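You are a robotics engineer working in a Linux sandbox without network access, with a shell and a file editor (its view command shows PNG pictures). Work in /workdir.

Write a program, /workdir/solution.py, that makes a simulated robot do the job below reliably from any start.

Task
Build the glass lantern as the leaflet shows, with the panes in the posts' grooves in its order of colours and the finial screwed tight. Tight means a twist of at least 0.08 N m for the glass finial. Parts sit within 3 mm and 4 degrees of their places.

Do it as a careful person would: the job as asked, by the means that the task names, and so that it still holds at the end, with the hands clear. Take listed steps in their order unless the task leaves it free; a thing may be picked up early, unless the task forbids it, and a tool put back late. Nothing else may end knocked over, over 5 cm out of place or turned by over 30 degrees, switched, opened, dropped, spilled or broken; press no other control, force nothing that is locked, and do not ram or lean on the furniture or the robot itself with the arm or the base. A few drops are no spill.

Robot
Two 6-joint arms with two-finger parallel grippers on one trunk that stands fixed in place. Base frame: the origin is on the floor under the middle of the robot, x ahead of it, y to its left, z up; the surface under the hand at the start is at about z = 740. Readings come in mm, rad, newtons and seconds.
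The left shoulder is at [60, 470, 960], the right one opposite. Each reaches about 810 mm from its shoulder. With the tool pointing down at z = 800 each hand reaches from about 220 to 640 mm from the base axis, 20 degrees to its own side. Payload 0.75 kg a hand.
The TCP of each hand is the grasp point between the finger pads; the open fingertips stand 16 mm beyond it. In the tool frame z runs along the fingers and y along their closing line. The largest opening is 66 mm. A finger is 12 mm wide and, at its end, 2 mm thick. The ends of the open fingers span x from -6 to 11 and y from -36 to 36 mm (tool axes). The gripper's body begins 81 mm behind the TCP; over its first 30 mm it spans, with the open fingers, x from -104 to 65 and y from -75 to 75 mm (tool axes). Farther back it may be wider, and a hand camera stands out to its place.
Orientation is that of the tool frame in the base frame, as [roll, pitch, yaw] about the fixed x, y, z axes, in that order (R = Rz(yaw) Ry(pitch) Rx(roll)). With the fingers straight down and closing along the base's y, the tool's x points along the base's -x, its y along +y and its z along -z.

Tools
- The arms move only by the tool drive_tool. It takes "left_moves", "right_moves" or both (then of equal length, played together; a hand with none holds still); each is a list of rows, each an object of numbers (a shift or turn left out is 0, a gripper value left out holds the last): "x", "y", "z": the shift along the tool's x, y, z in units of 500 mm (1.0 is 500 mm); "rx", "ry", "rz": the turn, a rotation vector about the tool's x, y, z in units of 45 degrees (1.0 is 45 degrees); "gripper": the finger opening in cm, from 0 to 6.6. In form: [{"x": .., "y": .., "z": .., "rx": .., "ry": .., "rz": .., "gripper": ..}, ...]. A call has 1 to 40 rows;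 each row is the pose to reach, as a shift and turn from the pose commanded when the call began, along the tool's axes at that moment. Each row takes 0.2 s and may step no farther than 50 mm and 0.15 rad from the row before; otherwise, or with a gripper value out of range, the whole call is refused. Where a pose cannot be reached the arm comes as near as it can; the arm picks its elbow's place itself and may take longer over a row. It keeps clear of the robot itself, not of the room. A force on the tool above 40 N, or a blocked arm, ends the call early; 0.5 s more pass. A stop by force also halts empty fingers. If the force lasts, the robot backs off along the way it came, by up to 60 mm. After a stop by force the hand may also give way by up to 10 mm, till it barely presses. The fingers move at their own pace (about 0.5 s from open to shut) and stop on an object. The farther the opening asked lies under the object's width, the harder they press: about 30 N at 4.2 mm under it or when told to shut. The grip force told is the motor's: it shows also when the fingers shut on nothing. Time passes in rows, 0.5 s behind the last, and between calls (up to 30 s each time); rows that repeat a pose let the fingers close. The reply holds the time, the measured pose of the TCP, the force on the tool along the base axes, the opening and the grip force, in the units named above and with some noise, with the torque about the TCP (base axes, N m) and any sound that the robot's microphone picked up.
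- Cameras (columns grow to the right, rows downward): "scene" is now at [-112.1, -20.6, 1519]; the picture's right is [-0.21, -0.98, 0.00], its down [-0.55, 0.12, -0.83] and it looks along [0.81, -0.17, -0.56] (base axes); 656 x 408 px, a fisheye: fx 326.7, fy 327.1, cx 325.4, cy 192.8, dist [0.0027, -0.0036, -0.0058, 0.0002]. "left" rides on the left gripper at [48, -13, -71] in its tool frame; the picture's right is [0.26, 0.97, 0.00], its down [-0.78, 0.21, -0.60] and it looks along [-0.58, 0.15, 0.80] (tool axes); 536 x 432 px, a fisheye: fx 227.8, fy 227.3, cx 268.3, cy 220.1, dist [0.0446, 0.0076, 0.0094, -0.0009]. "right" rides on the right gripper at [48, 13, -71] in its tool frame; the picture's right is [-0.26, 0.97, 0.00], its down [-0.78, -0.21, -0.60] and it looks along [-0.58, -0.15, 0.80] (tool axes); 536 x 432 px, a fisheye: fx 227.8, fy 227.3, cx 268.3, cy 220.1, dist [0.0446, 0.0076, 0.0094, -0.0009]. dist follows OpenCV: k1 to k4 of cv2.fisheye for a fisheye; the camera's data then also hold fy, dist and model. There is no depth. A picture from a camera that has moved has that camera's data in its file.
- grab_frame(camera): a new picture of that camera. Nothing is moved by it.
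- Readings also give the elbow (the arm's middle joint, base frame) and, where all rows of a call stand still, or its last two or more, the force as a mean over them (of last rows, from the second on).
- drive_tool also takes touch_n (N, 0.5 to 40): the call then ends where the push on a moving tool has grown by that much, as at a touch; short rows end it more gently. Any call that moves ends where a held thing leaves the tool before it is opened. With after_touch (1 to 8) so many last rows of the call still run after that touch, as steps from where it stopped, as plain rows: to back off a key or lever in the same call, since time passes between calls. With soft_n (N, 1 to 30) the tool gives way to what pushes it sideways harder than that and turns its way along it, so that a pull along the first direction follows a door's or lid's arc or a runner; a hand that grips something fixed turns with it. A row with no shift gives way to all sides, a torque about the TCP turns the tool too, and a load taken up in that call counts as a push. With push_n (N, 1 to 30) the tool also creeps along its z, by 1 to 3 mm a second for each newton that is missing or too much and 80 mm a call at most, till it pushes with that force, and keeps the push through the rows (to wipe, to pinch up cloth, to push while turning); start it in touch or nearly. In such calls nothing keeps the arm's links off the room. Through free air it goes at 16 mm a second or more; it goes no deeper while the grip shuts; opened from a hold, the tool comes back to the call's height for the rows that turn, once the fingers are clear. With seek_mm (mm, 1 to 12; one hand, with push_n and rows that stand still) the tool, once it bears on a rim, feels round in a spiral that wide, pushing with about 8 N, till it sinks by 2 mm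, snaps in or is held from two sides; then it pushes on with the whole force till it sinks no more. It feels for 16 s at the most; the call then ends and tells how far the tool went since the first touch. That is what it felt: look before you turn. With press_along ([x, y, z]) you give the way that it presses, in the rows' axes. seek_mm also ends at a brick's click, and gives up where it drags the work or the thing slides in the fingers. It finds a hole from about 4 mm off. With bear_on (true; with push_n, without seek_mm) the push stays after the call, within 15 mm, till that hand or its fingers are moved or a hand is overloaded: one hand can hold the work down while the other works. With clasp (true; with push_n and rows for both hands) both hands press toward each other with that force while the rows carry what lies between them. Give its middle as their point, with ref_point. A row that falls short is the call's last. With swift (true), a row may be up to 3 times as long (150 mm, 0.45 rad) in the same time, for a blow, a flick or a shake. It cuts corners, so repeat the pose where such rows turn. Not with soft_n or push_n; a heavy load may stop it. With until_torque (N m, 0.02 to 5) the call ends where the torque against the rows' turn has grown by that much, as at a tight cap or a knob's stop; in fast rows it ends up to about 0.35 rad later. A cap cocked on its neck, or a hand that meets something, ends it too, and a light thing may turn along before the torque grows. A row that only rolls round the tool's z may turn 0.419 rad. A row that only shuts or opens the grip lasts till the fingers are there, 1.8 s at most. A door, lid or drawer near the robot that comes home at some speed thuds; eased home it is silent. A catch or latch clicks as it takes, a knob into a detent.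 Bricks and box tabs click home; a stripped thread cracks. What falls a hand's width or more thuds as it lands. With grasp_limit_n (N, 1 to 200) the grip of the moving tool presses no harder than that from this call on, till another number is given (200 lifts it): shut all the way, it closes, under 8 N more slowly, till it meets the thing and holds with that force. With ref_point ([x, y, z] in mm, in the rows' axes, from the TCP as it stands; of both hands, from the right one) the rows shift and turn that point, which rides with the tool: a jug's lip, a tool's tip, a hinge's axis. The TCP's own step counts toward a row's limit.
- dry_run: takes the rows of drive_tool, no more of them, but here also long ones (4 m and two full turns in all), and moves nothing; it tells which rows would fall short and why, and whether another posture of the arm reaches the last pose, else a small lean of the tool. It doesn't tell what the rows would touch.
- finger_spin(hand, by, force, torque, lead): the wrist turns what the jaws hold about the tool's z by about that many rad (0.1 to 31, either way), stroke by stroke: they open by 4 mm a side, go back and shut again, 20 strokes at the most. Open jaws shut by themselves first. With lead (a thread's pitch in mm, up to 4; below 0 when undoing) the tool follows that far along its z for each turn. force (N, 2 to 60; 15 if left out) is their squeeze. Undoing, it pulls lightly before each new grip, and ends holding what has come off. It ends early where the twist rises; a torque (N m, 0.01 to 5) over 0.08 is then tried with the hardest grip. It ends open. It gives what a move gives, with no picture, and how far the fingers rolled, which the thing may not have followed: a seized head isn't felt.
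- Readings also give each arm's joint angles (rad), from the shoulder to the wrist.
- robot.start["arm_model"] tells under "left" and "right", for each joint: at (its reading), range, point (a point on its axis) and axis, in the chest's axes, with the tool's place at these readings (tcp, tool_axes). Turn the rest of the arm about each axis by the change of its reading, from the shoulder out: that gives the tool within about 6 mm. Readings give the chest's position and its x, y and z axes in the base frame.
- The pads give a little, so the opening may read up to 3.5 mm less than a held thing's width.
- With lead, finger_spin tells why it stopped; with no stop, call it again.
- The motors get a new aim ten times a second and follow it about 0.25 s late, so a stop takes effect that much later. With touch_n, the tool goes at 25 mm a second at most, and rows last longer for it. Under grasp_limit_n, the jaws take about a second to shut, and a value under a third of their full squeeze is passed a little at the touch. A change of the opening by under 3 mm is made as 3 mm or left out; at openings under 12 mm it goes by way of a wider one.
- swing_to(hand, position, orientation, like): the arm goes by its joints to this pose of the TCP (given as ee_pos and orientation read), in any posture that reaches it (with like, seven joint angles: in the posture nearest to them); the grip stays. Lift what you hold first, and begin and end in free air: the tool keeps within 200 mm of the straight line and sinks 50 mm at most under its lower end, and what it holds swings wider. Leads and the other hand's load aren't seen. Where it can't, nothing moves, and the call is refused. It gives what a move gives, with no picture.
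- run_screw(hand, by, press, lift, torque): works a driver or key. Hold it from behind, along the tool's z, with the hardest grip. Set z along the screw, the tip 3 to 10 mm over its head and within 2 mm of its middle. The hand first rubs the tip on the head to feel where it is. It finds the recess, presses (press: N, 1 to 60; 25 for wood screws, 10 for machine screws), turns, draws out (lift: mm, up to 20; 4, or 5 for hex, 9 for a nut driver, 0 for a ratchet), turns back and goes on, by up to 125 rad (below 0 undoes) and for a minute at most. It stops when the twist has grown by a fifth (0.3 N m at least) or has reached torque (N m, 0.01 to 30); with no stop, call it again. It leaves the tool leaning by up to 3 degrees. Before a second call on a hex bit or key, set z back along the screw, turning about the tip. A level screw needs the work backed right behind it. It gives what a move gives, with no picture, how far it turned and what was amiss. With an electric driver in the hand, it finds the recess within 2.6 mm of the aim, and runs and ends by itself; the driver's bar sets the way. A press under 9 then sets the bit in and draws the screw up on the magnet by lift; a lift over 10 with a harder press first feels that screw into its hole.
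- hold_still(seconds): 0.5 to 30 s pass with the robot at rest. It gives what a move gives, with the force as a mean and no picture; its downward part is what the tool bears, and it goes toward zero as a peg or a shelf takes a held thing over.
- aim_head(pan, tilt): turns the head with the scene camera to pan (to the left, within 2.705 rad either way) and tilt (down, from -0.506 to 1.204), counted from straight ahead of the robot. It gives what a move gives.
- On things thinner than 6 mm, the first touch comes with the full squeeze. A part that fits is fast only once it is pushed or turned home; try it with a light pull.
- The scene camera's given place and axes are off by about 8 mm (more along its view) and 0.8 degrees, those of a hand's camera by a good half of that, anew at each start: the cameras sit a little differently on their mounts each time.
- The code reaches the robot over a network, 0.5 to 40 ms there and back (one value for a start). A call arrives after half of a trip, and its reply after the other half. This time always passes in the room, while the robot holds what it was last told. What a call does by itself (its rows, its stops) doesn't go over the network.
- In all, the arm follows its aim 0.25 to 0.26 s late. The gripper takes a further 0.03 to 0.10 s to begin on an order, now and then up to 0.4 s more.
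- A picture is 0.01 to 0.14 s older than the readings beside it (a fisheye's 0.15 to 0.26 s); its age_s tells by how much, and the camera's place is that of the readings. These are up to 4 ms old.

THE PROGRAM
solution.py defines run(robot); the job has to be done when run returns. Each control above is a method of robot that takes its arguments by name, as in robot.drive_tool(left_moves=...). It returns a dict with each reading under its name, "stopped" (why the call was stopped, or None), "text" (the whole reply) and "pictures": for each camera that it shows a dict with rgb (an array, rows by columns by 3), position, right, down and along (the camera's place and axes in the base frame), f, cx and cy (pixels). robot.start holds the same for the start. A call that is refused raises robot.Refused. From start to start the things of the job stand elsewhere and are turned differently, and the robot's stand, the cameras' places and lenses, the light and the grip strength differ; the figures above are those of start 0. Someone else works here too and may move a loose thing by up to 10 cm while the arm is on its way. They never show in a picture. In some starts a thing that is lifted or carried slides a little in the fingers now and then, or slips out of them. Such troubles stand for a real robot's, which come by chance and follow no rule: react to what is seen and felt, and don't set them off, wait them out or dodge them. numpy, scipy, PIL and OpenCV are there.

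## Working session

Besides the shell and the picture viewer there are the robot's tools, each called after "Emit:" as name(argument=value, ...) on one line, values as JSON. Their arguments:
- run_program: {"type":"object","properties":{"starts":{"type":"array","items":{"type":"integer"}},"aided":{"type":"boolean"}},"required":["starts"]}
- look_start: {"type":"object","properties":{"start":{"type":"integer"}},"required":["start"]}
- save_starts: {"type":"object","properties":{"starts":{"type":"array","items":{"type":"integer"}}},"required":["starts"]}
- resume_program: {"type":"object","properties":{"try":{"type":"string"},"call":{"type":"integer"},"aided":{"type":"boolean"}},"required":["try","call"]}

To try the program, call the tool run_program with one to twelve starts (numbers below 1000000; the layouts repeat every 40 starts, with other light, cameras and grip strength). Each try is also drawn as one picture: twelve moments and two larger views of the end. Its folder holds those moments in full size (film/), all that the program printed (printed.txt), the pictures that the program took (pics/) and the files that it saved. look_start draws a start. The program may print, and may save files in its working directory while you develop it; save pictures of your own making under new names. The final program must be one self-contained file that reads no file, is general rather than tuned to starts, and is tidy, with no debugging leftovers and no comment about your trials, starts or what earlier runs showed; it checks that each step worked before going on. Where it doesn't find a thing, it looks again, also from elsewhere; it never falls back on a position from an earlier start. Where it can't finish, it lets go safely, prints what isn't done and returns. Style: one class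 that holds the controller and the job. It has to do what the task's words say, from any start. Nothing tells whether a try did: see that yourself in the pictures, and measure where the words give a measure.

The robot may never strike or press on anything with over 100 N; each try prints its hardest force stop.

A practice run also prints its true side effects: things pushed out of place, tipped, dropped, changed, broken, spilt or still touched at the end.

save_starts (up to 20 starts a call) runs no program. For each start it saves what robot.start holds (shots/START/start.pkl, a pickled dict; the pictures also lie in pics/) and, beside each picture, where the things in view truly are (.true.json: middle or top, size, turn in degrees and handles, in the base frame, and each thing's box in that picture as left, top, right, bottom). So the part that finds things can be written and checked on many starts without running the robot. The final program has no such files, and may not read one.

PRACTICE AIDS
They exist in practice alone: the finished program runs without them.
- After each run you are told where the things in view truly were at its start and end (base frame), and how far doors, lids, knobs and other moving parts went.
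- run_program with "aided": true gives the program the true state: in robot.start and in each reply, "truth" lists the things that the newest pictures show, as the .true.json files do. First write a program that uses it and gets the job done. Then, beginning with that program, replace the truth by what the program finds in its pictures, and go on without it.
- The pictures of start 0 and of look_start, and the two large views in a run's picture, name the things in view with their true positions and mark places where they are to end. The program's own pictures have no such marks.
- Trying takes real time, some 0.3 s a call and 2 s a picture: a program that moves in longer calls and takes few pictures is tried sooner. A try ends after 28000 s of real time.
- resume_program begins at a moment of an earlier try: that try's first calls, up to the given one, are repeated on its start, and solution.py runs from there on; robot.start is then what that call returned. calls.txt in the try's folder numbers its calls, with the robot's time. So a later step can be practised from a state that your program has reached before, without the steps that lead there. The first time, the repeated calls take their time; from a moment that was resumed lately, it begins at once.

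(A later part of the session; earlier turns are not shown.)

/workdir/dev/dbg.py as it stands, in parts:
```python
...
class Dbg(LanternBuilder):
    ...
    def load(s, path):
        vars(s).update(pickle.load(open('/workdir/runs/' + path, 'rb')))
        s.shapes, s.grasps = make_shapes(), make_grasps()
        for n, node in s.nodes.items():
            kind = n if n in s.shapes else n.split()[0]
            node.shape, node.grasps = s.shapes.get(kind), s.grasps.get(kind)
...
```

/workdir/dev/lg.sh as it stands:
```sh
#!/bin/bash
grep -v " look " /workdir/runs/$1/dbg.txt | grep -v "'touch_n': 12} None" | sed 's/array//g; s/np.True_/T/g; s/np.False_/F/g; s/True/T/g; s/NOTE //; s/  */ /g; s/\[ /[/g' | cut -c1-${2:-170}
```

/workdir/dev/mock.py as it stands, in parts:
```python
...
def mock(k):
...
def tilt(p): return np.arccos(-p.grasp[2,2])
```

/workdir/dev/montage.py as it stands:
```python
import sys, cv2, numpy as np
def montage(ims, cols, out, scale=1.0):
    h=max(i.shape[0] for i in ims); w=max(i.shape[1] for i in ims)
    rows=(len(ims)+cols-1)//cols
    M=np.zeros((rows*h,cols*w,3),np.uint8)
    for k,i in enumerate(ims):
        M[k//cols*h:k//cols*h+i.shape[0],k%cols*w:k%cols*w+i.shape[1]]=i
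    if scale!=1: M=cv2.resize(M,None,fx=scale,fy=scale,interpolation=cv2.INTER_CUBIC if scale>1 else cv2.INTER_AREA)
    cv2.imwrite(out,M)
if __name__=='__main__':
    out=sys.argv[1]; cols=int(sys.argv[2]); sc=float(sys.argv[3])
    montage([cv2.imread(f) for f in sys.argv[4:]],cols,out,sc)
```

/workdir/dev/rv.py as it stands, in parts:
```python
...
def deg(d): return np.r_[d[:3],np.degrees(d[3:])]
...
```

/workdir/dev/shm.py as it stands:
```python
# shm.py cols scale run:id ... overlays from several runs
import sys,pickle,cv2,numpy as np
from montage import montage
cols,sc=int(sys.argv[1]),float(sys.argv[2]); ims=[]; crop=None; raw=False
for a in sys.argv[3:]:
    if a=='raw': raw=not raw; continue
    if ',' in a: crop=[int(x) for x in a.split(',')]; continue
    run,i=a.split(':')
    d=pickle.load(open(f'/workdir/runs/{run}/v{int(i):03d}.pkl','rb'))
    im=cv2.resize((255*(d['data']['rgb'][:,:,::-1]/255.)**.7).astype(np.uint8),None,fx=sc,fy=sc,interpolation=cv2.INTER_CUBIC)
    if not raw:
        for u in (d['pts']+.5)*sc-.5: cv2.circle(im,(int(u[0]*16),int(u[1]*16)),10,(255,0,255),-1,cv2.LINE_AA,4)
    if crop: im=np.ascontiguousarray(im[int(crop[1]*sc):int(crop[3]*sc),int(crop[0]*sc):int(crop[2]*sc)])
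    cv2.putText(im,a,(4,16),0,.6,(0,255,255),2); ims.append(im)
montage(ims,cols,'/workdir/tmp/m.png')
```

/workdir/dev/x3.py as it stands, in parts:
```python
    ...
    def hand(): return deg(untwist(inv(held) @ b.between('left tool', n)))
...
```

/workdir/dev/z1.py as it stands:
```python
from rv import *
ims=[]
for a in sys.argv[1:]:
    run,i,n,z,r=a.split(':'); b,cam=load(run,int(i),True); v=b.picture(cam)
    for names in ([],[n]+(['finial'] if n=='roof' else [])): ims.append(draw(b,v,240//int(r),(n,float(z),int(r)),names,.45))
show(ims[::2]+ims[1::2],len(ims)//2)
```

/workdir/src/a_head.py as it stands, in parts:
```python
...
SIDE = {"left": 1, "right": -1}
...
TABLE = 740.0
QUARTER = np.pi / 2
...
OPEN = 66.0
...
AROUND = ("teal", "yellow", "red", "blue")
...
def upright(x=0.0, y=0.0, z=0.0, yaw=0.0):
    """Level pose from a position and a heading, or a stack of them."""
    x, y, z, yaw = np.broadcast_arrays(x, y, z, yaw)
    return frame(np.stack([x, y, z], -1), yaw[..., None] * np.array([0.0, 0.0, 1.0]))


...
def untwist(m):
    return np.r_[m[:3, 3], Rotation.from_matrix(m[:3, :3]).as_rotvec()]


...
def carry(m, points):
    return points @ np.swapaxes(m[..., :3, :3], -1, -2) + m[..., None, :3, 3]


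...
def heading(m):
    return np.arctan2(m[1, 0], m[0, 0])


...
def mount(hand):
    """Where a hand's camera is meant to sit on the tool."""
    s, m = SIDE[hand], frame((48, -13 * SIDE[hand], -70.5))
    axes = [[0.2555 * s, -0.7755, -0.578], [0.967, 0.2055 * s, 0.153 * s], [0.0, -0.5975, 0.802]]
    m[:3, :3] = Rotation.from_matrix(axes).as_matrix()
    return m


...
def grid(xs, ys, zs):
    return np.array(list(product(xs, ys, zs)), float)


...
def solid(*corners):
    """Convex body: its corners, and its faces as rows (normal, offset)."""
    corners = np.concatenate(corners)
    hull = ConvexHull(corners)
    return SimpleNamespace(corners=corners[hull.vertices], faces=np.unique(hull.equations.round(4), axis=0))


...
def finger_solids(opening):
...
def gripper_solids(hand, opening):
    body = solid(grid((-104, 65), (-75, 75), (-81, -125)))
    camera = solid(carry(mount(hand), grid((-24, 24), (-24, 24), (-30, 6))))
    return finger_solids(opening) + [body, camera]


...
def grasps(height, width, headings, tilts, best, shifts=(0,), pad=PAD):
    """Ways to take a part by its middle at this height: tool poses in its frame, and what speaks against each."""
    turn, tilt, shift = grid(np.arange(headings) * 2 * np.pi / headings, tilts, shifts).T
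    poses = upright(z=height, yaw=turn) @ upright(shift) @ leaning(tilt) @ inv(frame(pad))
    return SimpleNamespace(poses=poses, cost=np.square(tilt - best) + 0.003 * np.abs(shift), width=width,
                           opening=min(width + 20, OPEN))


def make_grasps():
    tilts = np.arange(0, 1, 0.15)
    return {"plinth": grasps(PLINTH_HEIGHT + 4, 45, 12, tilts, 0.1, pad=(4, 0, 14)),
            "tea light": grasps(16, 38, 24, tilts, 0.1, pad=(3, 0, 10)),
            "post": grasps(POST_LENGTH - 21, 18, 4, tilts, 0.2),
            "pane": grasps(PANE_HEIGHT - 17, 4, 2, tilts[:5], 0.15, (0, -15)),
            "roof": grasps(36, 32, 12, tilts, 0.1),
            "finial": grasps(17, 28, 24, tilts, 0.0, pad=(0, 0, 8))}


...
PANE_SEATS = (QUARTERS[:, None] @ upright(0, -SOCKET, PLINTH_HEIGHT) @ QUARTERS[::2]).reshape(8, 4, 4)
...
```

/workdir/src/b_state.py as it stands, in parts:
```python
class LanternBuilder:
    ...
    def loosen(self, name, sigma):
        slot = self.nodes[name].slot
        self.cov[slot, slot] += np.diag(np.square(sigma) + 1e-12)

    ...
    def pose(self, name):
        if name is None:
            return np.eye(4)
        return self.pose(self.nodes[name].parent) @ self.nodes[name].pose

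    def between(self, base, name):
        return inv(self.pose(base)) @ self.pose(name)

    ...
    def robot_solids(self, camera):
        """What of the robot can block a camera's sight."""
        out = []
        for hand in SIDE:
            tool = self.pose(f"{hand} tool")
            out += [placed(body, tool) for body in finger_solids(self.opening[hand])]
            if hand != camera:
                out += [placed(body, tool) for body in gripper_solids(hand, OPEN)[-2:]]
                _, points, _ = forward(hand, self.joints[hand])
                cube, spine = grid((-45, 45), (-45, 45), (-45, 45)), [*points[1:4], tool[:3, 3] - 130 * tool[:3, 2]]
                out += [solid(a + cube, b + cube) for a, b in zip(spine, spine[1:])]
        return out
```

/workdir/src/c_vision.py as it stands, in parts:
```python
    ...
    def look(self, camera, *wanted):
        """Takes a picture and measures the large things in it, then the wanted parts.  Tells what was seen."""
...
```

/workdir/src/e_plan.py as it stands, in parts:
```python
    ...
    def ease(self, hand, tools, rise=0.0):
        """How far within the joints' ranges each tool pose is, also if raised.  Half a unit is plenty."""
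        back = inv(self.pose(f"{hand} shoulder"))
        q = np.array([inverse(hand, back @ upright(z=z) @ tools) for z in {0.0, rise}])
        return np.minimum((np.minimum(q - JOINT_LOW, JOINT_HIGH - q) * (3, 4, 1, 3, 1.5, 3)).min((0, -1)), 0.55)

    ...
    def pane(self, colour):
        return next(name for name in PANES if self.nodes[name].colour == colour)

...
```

View /workdir/tmp/m.png

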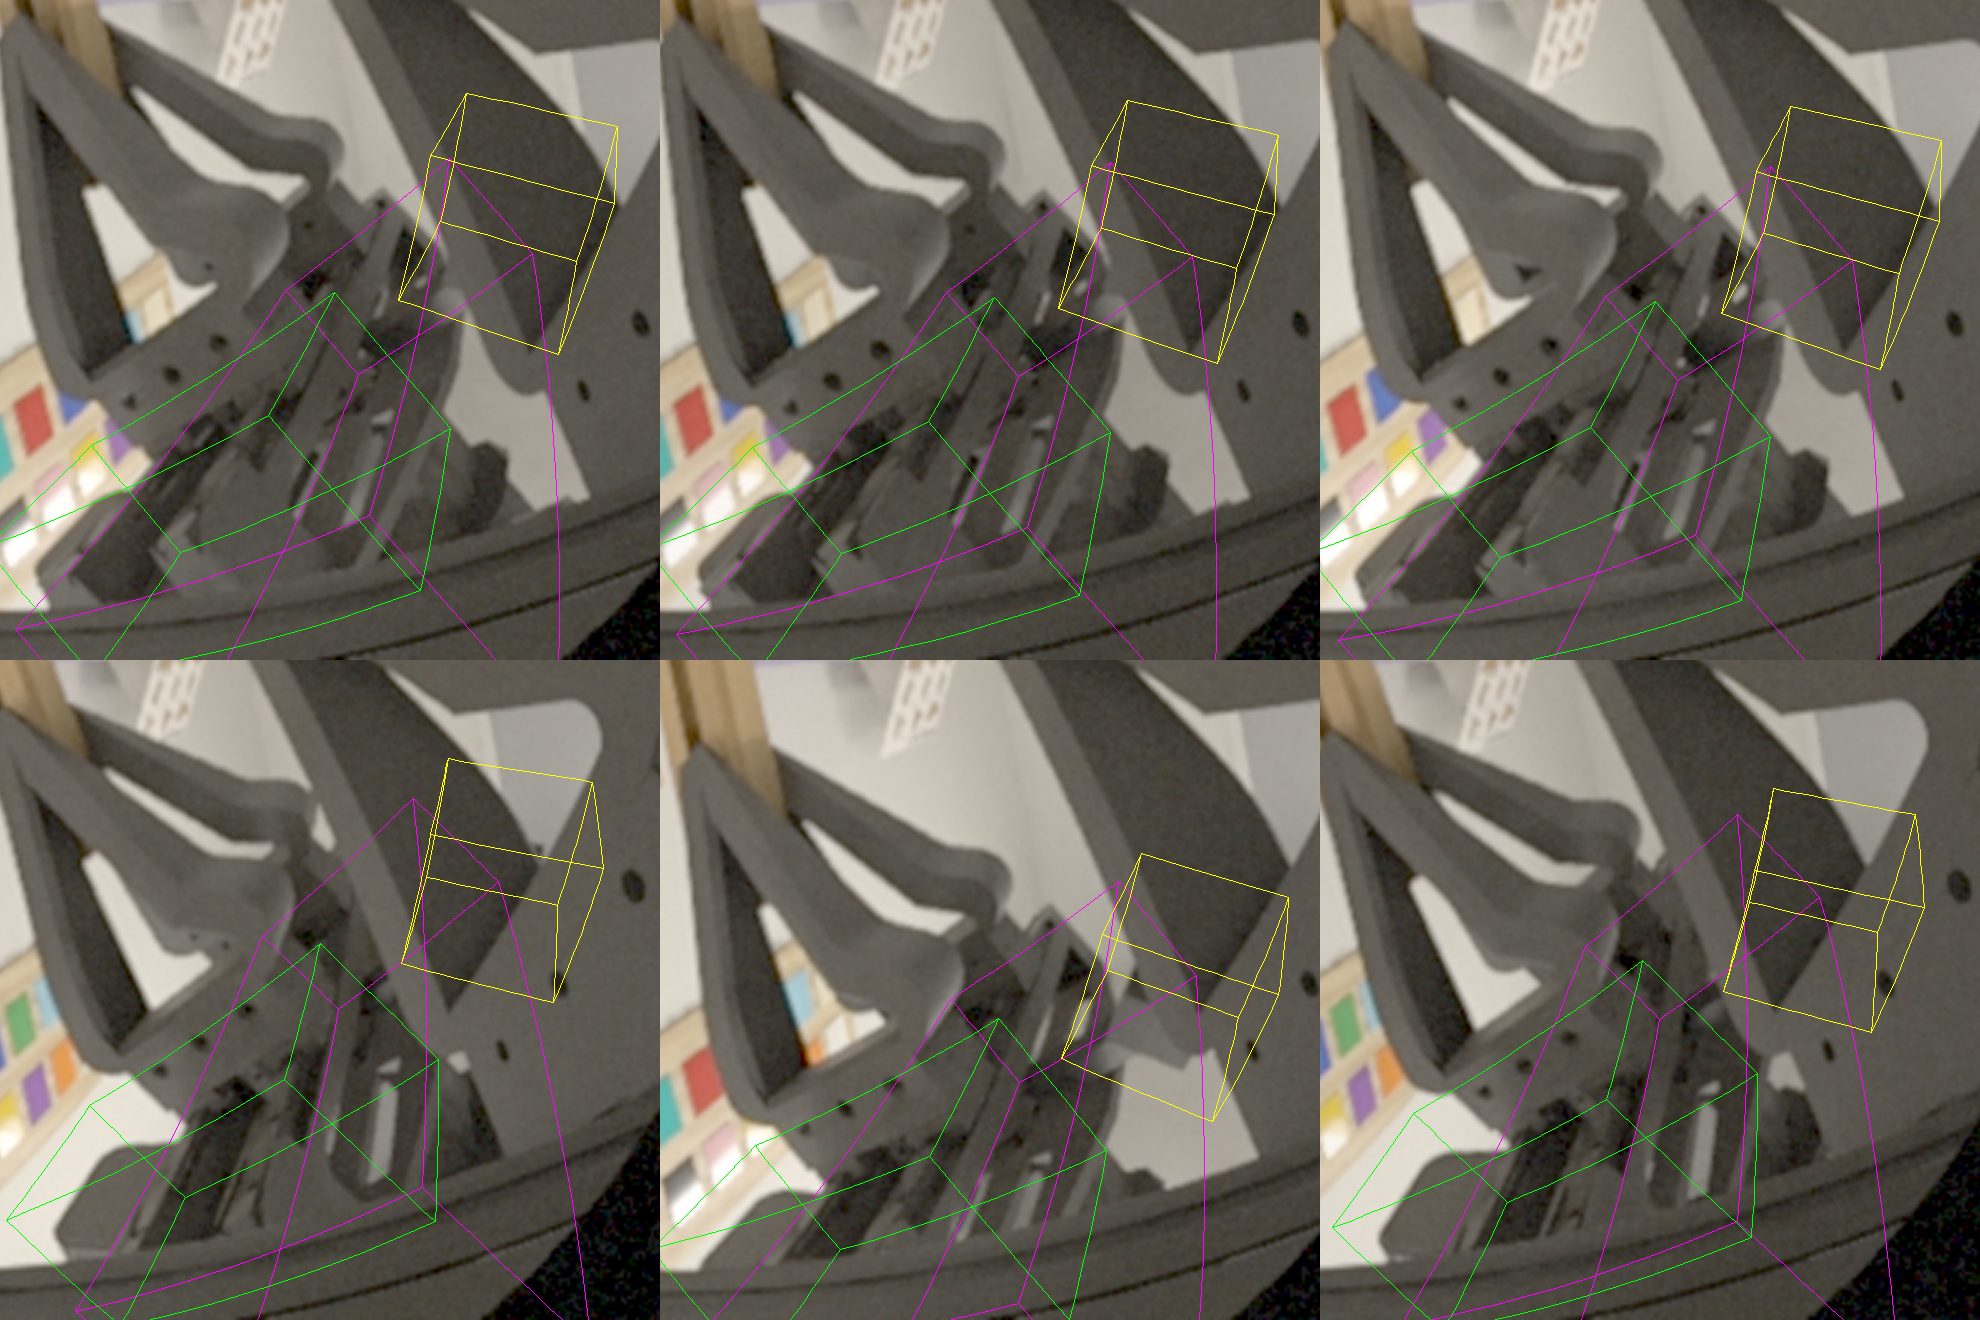

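```bash
cd /workdir; python - <<'EOF'
import re
p='src/a_head.py'; s=open(p).read()
s=s.replace('''    body = solid(grid((-104, 65), (-75, 75), (-81, -125)))
    camera = solid(carry(mount(hand), grid((-24, 24), (-24, 24), (-30, 6))))
    return finger_solids(opening) + [body, camera]''','''    rail, bracket = solid(grid((-35, 35), (-75, 75), (-81, -125))), solid(grid((-104, 40), (-30, 30), (-81, -150)))
    camera = solid(carry(mount(hand), grid((-14, 14), (-14, 14), (-22, 4))))
    return finger_solids(opening) + [rail, bracket, camera]''')
s=s.replace("tilts = np.arange(0, 1, 0.15)","tilts = np.arange(0, 1.1, 0.15)")
open(p,'w').write(s)
p='src/b_state.py'; s=open(p).read()
s=s.replace("gripper_solids(hand, OPEN)[-2:]","gripper_solids(hand, OPEN)[-3:]")
open(p,'w').write(s)
EOF
cd dev; cat > p4.py <<'EOF'
from mock import *
def D(p): return f'{p.hand[0]}{tilt(p)*10:.0f}:{p.score*100:.0f} ' if p else 'NONE '
for k in map(int,sys.argv[1:]):
    b=mock(k); home=b.pose('pane stand').copy()
    x, y, yaw = grid(np.arange(302, 380, 24), np.arange(-72, 100, 24), np.arange(6) * QUARTER / 6).T
    sites=upright(x,y,TABLE,yaw)
    G=b.grasps['pane']
    E={h:b.ease(h,(sites[:,None]@PANE_SEATS)[:,:,None]@G.poses,125).reshape(len(sites),4,2,-1).max(2) for h in SIDE}
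    def score():
        per=[np.max([(np.minimum(E[h],b.ease(h,b.pose(b.pane(c))@G.poses,35))-0.6*G.cost).max(-1) for h in SIDE],0) for c in AROUND]
        t=np.array([np.min([per[i][:,(i+j)%4] for i in range(4)],0) for j in range(4)]).max(0)
        return t.max(), t.argmax()
    print(k,home[:2,3],np.degrees(heading(home)).round(),'now %.2f'%score()[0],end=' | ')
    for R,turns in ((42,[0]),(42,np.radians([-20,-10,0,10,20])),(80,[0]),(120,[0])):
        best=(-9,)
        for a in np.arange(0,360,15):
            for t in turns:
                b.nodes['pane stand'].pose=upright(R*np.cos(np.radians(a)),R*np.sin(np.radians(a)))@home@upright(yaw=t)
                s,i=score()
                if s>best[0]: best=(s,a,np.degrees(t),x[i],y[i])
        print('R%d: %.2f a%d t%d (%d,%d)'%(R,*best),end=' | ')
    print()
EOF
python p4.py 2 11 18 29 35 31 16 26 28 33 20 1 6 36; python p3.py 9 14 16 39 2 23 8 0
```

```text
2 [590.25 -32.25] -99.0 now -0.30 | R42: -0.30 a45 t0 (302,-72) | R42: -0.22 a210 t-20 (302,-72) | R80: -0.00 a210 t0 (302,-72) | R120: 0.40 a210 t0 (302,-72) | 
11 [ 571.5 -188. ] -69.0 now -0.30 | R42: 0.11 a210 t0 (302,-72) | R42: 0.35 a195 t-20 (302,-72) | R80: 0.49 a210 t0 (302,-72) | R120: 0.55 a180 t0 (302,-72) | 
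18 [ 638.   -233.25] -96.0 now -0.30 | R42: -0.10 a195 t0 (302,-72) | R42: 0.27 a195 t-20 (302,-72) | R80: 0.34 a195 t0 (302,-72) | R120: 0.52 a195 t0 (302,-72) | 
29 [553.5 -89.5] -91.0 now -0.30 | R42: 0.14 a210 t0 (302,-72) | R42: 0.40 a210 t-20 (302,-72) | R80: 0.43 a210 t0 (302,-72) | R120: 0.54 a210 t0 (302,-72) | 
35 [545.75 -98.5 ] -89.0 now -0.30 | R42: 0.22 a210 t0 (302,-72) | R42: 0.41 a210 t-20 (302,-72) | R80: 0.47 a210 t0 (302,-72) | R120: 0.54 a195 t0 (302,-72) | 
31 [ 401.25 -107.75] -98.0 now 0.54 | R42: 0.55 a150 t0 (302,-72) | R42: 0.55 a135 t-20 (302,-72) | R80: 0.55 a150 t0 (302,-72) | R120: 0.55 a105 t0 (302,-24) | 
16 [ 543.  -180.5] -85.0 now 0.12 | R42: 0.47 a195 t0 (302,-72) | R42: 0.51 a210 t-20 (302,-72) | R80: 0.55 a195 t0 (302,-72) | R120: 0.55 a165 t0 (302,-72) | 
26 [ 563.25 -235.  ] -89.0 now 0.18 | R42: 0.50 a195 t0 (302,-72) | R42: 0.51 a195 t-20 (302,-72) | R80: 0.55 a180 t0 (302,-72) | R120: 0.55 a165 t0 (302,-72) | 
28 [ 567.75 -159.75] -120.0 now 0.32 | R42: 0.47 a180 t0 (302,-72) | R42: 0.50 a165 t-20 (302,-72) | R80: 0.54 a195 t0 (302,-72) | R120: 0.55 a180 t0 (302,-72) | 
33 [ 541. -170.] -90.0 now 0.18 | R42: 0.47 a195 t0 (302,-72) | R42: 0.51 a195 t-20 (302,-72) | R80: 0.55 a210 t0 (302,-72) | R120: 0.55 a180 t0 (302,-72) | 
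20 [ 499.   -116.75] -95.0 now 0.37 | R42: 0.50 a210 t0 (302,-72) | R42: 0.54 a210 t-20 (302,-72) | R80: 0.55 a210 t0 (302,-72) | R120: 0.55 a180 t0 (302,-72) | 
1 [ 394.75 -139.  ] -67.0 now 0.55 | R42: 0.55 a120 t0 (302,-72) | R42: 0.55 a105 t20 (302,-72) | R80: 0.55 a135 t0 (302,-72) | R120: 0.55 a105 t0 (302,-24) | 
6 [ 395.75 -185.5 ] -89.0 now 0.55 | R42: 0.55 a0 t0 (302,-72) | R42: 0.55 a0 t-20 (302,-72) | R80: 0.55 a105 t0 (302,-72) | R120: 0.55 a120 t0 (302,-72) | 
36 [ 419.25 -197.  ] -50.0 now 0.55 | R42: 0.55 a0 t0 (302,-72) | R42: 0.55 a0 t-20 (302,-72) | R80: 0.55 a105 t0 (302,-72) | R120: 0.55 a120 t0 (302,-72) | 
 9 pl>l2:55 314,-48,90 | Fr3:50 >NONE >NONE >NONE NONE | l6:44 l5:50 l3:54 l2:55 | r2:55 r2:55 r2:55 r6:43 | l3:53 | r0:55 | 3s
14 pl>l2:55 326,12,10 | Fl5:42 >r3:5 r2:55 | l5:51 l3:54 l2:55 l2:55 | r5:47 r2:55 r3:54 r6:37 | l2:55 | l0:44 | 2s
16 pl>l2:55 314,12,90 | FNONE >NONE >NONE >NONE NONE | l3:54 l3:54 l3:54 l3:54 | r3:50 r5:40 r3:54 r6:12 | l2:55 | >NONE >NONE >NONE NONE | 4s
39 pl>r2:55 314,-12,90 | FNONE r2:55 | l6:26 l5:48 l10:6 l3:54 | r3:54 r3:54 r2:55 r6:35 | l2:55 | >NONE >NONE >NONE NONE | 3s
 2 377,79,60 | Fr8:-9 l3:53 | l2:55 l2:55 l2:55 l2:55 | r6:38 NONE NONE NONE | l2:55 | l0:55 | 2s
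23 pl>r2:55 314,-12,0 | >r8:7 r2:55 | l5:50 l5:51 l3:54 l3:54 | r3:54 r2:55 r2:55 r6:39 | l2:55 | r0:49 | 2s
 8 pl>l2:55 314,-36,90 | Fr5:25 l2:55 | l6:45 l3:54 l2:55 l2:55 | r2:54 r2:55 r2:55 r5:49 | l3:53 | r0:55 | 1s
 0 tea>r2:55 pl>l5:48 338,-36,20 | r2:55 | l5:48 l5:51 l2:55 l2:55 | r2:55 r2:55 r3:54 r5:50 | l3:53 | >r8:-13 r0:55 | 2s
```

```bash
cd /workdir/dev; python - <<'EOF'
import json,numpy as np
L=json.load(open('layouts.json'))
for k,T in L.items():
    o=f'{k:>2} '
    for key in ('finial','light','roof','plinth'):
        t=[t for t in T if key in t['name']]
        if t:
            c=t[0]['centre']; d=min(np.hypot(c[0]-60,c[1]-s*470) for s in (1,-1))
            if d>660: o+=f'{key} {c[0]:.0f},{c[1]:.0f} d{d:.0f}; '
        else: o+=f'{key} ?; '
    t=[t for t in T if 'leaflet' in t['name']]
    if t: o+=str({a:b for a,b in t[0].items() if a not in('name','box')})
    if len(o)>3: print(o)
EOF
grep -h -o "leaflet middle [^;]*" -r ../runs/*/printed.txt | head -3; ls ../shots/3 ../shots/3/pics
```

```text
 3 {'centre': [701.0, -125.0, 873.0], 'size': [420.0, 193.0, 265.0], 'yaw': -88.0, 'tilt': 0, 'foot_top_z': [740.0, 1005.0]}
16 finial 637,24 d729; light 667,-189 d669; 
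39 finial 671,-79 d725; 
23 light 624,-86 d682; 
 8 finial 582,-65 d661; 
 2 finial 706,-188 d705; {'centre': [813.0, 184.0, 873.0], 'size': [420.0, 193.0, 265.0], 'yaw': -90.0, 'tilt': 0, 'foot_top_z': [740.0, 1005.0]}
 5 finial ?; {'centre': [752.0, 150.0, 873.0], 'size': [420.0, 193.0, 265.0], 'yaw': -87.0, 'tilt': 0, 'foot_top_z': [740.0, 1005.0]}
26 finial 618,-58 d694; 
27 {'centre': [759.0, 229.0, 873.0], 'size': [420.0, 193.0, 265.0], 'yaw': -76.0, 'tilt': 0, 'foot_top_z': [740.0, 1005.0]}
37 plinth 573,-20 d682; 
31 {'centre': [713.0, 66.0, 873.0], 'size': [420.0, 193.0, 265.0], 'yaw': -89.0, 'tilt': 0, 'foot_top_z': [740.0, 1005.0]}
11 roof 613,59 d689; 
25 finial 584,34 d682; 
 6 {'centre': [704.0, 131.0, 873.0], 'size': [420.0, 193.0, 265.0], 'yaw': -97.0, 'tilt': 0, 'foot_top_z': [740.0, 1005.0]}
20 finial 620,-112 d665; {'centre': [779.0, -68.0, 873.0], 'size': [420.0, 193.0, 265.0], 'yaw': -86.0, 'tilt': 0, 'foot_top_z': [740.0, 1005.0]}
18 roof 638,48 d716; 
38 {'centre': [739.0, 82.0, 873.0], 'size': [420.0, 193.0, 265.0], 'yaw': -91.0, 'tilt': 0, 'foot_top_z': [740.0, 1005.0]}
34 light 552,30 d660; 
../shots/3:
pics
start.pkl

../shots/3/pics:
000_left.json
000_left.png
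000_left.true.json
000_right.json
000_right.png
000_right.true.json
000_scene.json
000_scene.png
000_scene.true.json
```

View /workdir/shots/20/pics/000_scene.png

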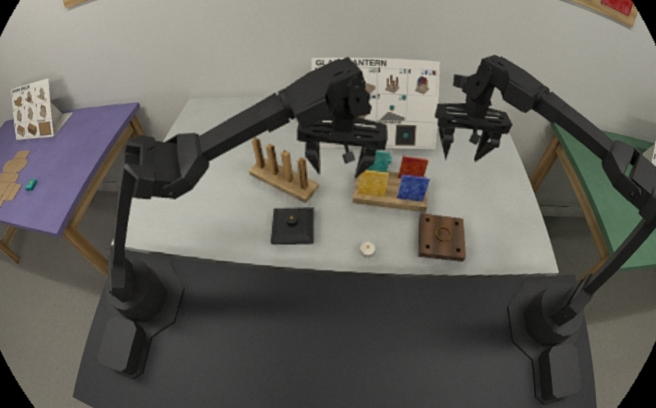

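```bash
cd /workdir/dev; python z1.py 024_start53:211:roof:50:60 024_start53:210:roof:50:60; cp ../tmp/m.png ../tmp/m1.png; ls ../runs/019_start45/ | tail -5; ../dev/lg.sh 019_start45 200 | tail -12; ls ../runs | tr '\n' ' '
```

```text
v078.pkl
v079.pkl
v080.pkl
v081.pkl
v082.pkl
[186 345s] SETBACK the post 2 is not seen where it should be F [-2.1 0.9 -0.8]
[192 352s] Traceback (most recent call last):
 File "solution.py", line 1314, in run
 try: job(b)
 ~~~^^^
 File "solution.py", line 1345, in job
 for i in range(4): trial(b, 2); b.attempt(b.fit_post); b.dump()
 ~~~~~~~~~^^^^^^^^^^^^
 File "solution.py", line 1258, in attempt
 raise Setback("gave up")
<run_path>.Setback: gave up

003_start3 004_start3 005_start3 005_start43 007_start45 007_start49 007_start56 007_start58 007_start59 007_start60 007_start67 007_start71 007_start77 007_start79 007_start81 007_start82 008_start3 009_start3 009_start49 010_start3 010_start49 011_start3 011_start49 012_start3 012_start49 013_start45 013_start47 013_start67 013_start70 014_start47 015_start47 015_start87 016_start45 016_start47 016_start53 016_start61 017_start45 017_start53 018_start45 018_start47 018_start53 018_start61 019_start45 019_start53 019_start61 020_start45 021_start53 022_start53 023_start53 024_start53 
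```

View /workdir/tmp/m1.png

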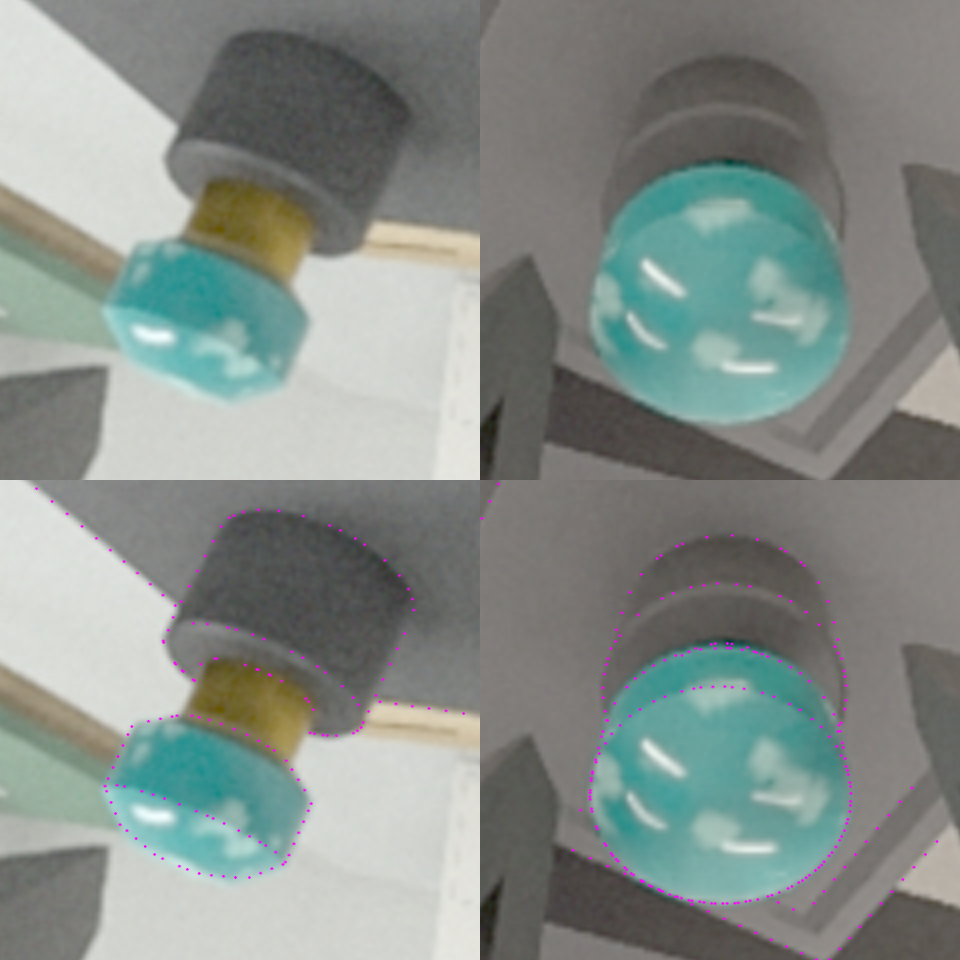

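```bash
cd /workdir/dev; python - <<'EOF'
from rv import *
b,cam=load('024_start53',211,True); print(deg(untwist(b.between('roof','finial'))), deg(untwist(b.between('plinth','roof'))))
b.loosen('finial',(1,1,2,.02,.02,0)); b.loosen('roof',(1,1,2,.02,.02,.02))
for i in range(3): b.look(cam,'roof','finial'); print(b.log[-2:],deg(untwist(b.between('roof','finial'))))
EOF
../dev/lg.sh 019_start45 170 | grep -n -i -E "left the tool|SETBACK" | head; ../dev/lg.sh 020_start45 200 | tail; python shm.py 3 1.2 019_start45:72 019_start45:73 019_start45:74 019_start45:75 019_start45:76 019_start45:77
```

```text
[  -1.06    0.62   44.67   -3.13    3.16 -164.11] [ -1.08  -0.32 132.49  -0.12   0.06  -8.03]
['roof 291 q0.65 c0.82 s1', 'finial 78 q0.70 c0.74 s1'] [  -1.5     1.02   45.15   -3.67    3.01 -164.09]
['roof 287 q0.66 c0.82 s0', 'finial 78 q0.70 c0.73 s0'] [  -1.63    1.12   45.2    -3.82    2.91 -164.07]
['roof 286 q0.66 c0.82 s0', 'finial 79 q0.70 c0.73 s0'] [  -1.73    1.21   45.24   -3.85    2.88 -164.05]
76:[162 305s] REPLY drive_tool {} stopped in row 13 (left hand): the held thing left the tool; the commanded pose is now the measured one | left joints allow a turn about th
77:[162 308s] SETBACK stopped in row 13 (left hand): the held thing left the tool; the commanded pose is now the measured one F [-2. 3.4 0.2]
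78:[170 321s] SETBACK the post 2 is not seen where it should be F [-2.7 0. 0. ]
79:[178 333s] SETBACK the post 2 is not seen where it should be F [-2.7 0.8 -0.9]
80:[186 345s] SETBACK the post 2 is not seen where it should be F [-2.1 0.9 -0.8]
89: raise Setback("gave up")
90:<run_path>.Setback: gave upgrep: /workdir/runs/020_start45/dbg.txt: No such file or directory
```

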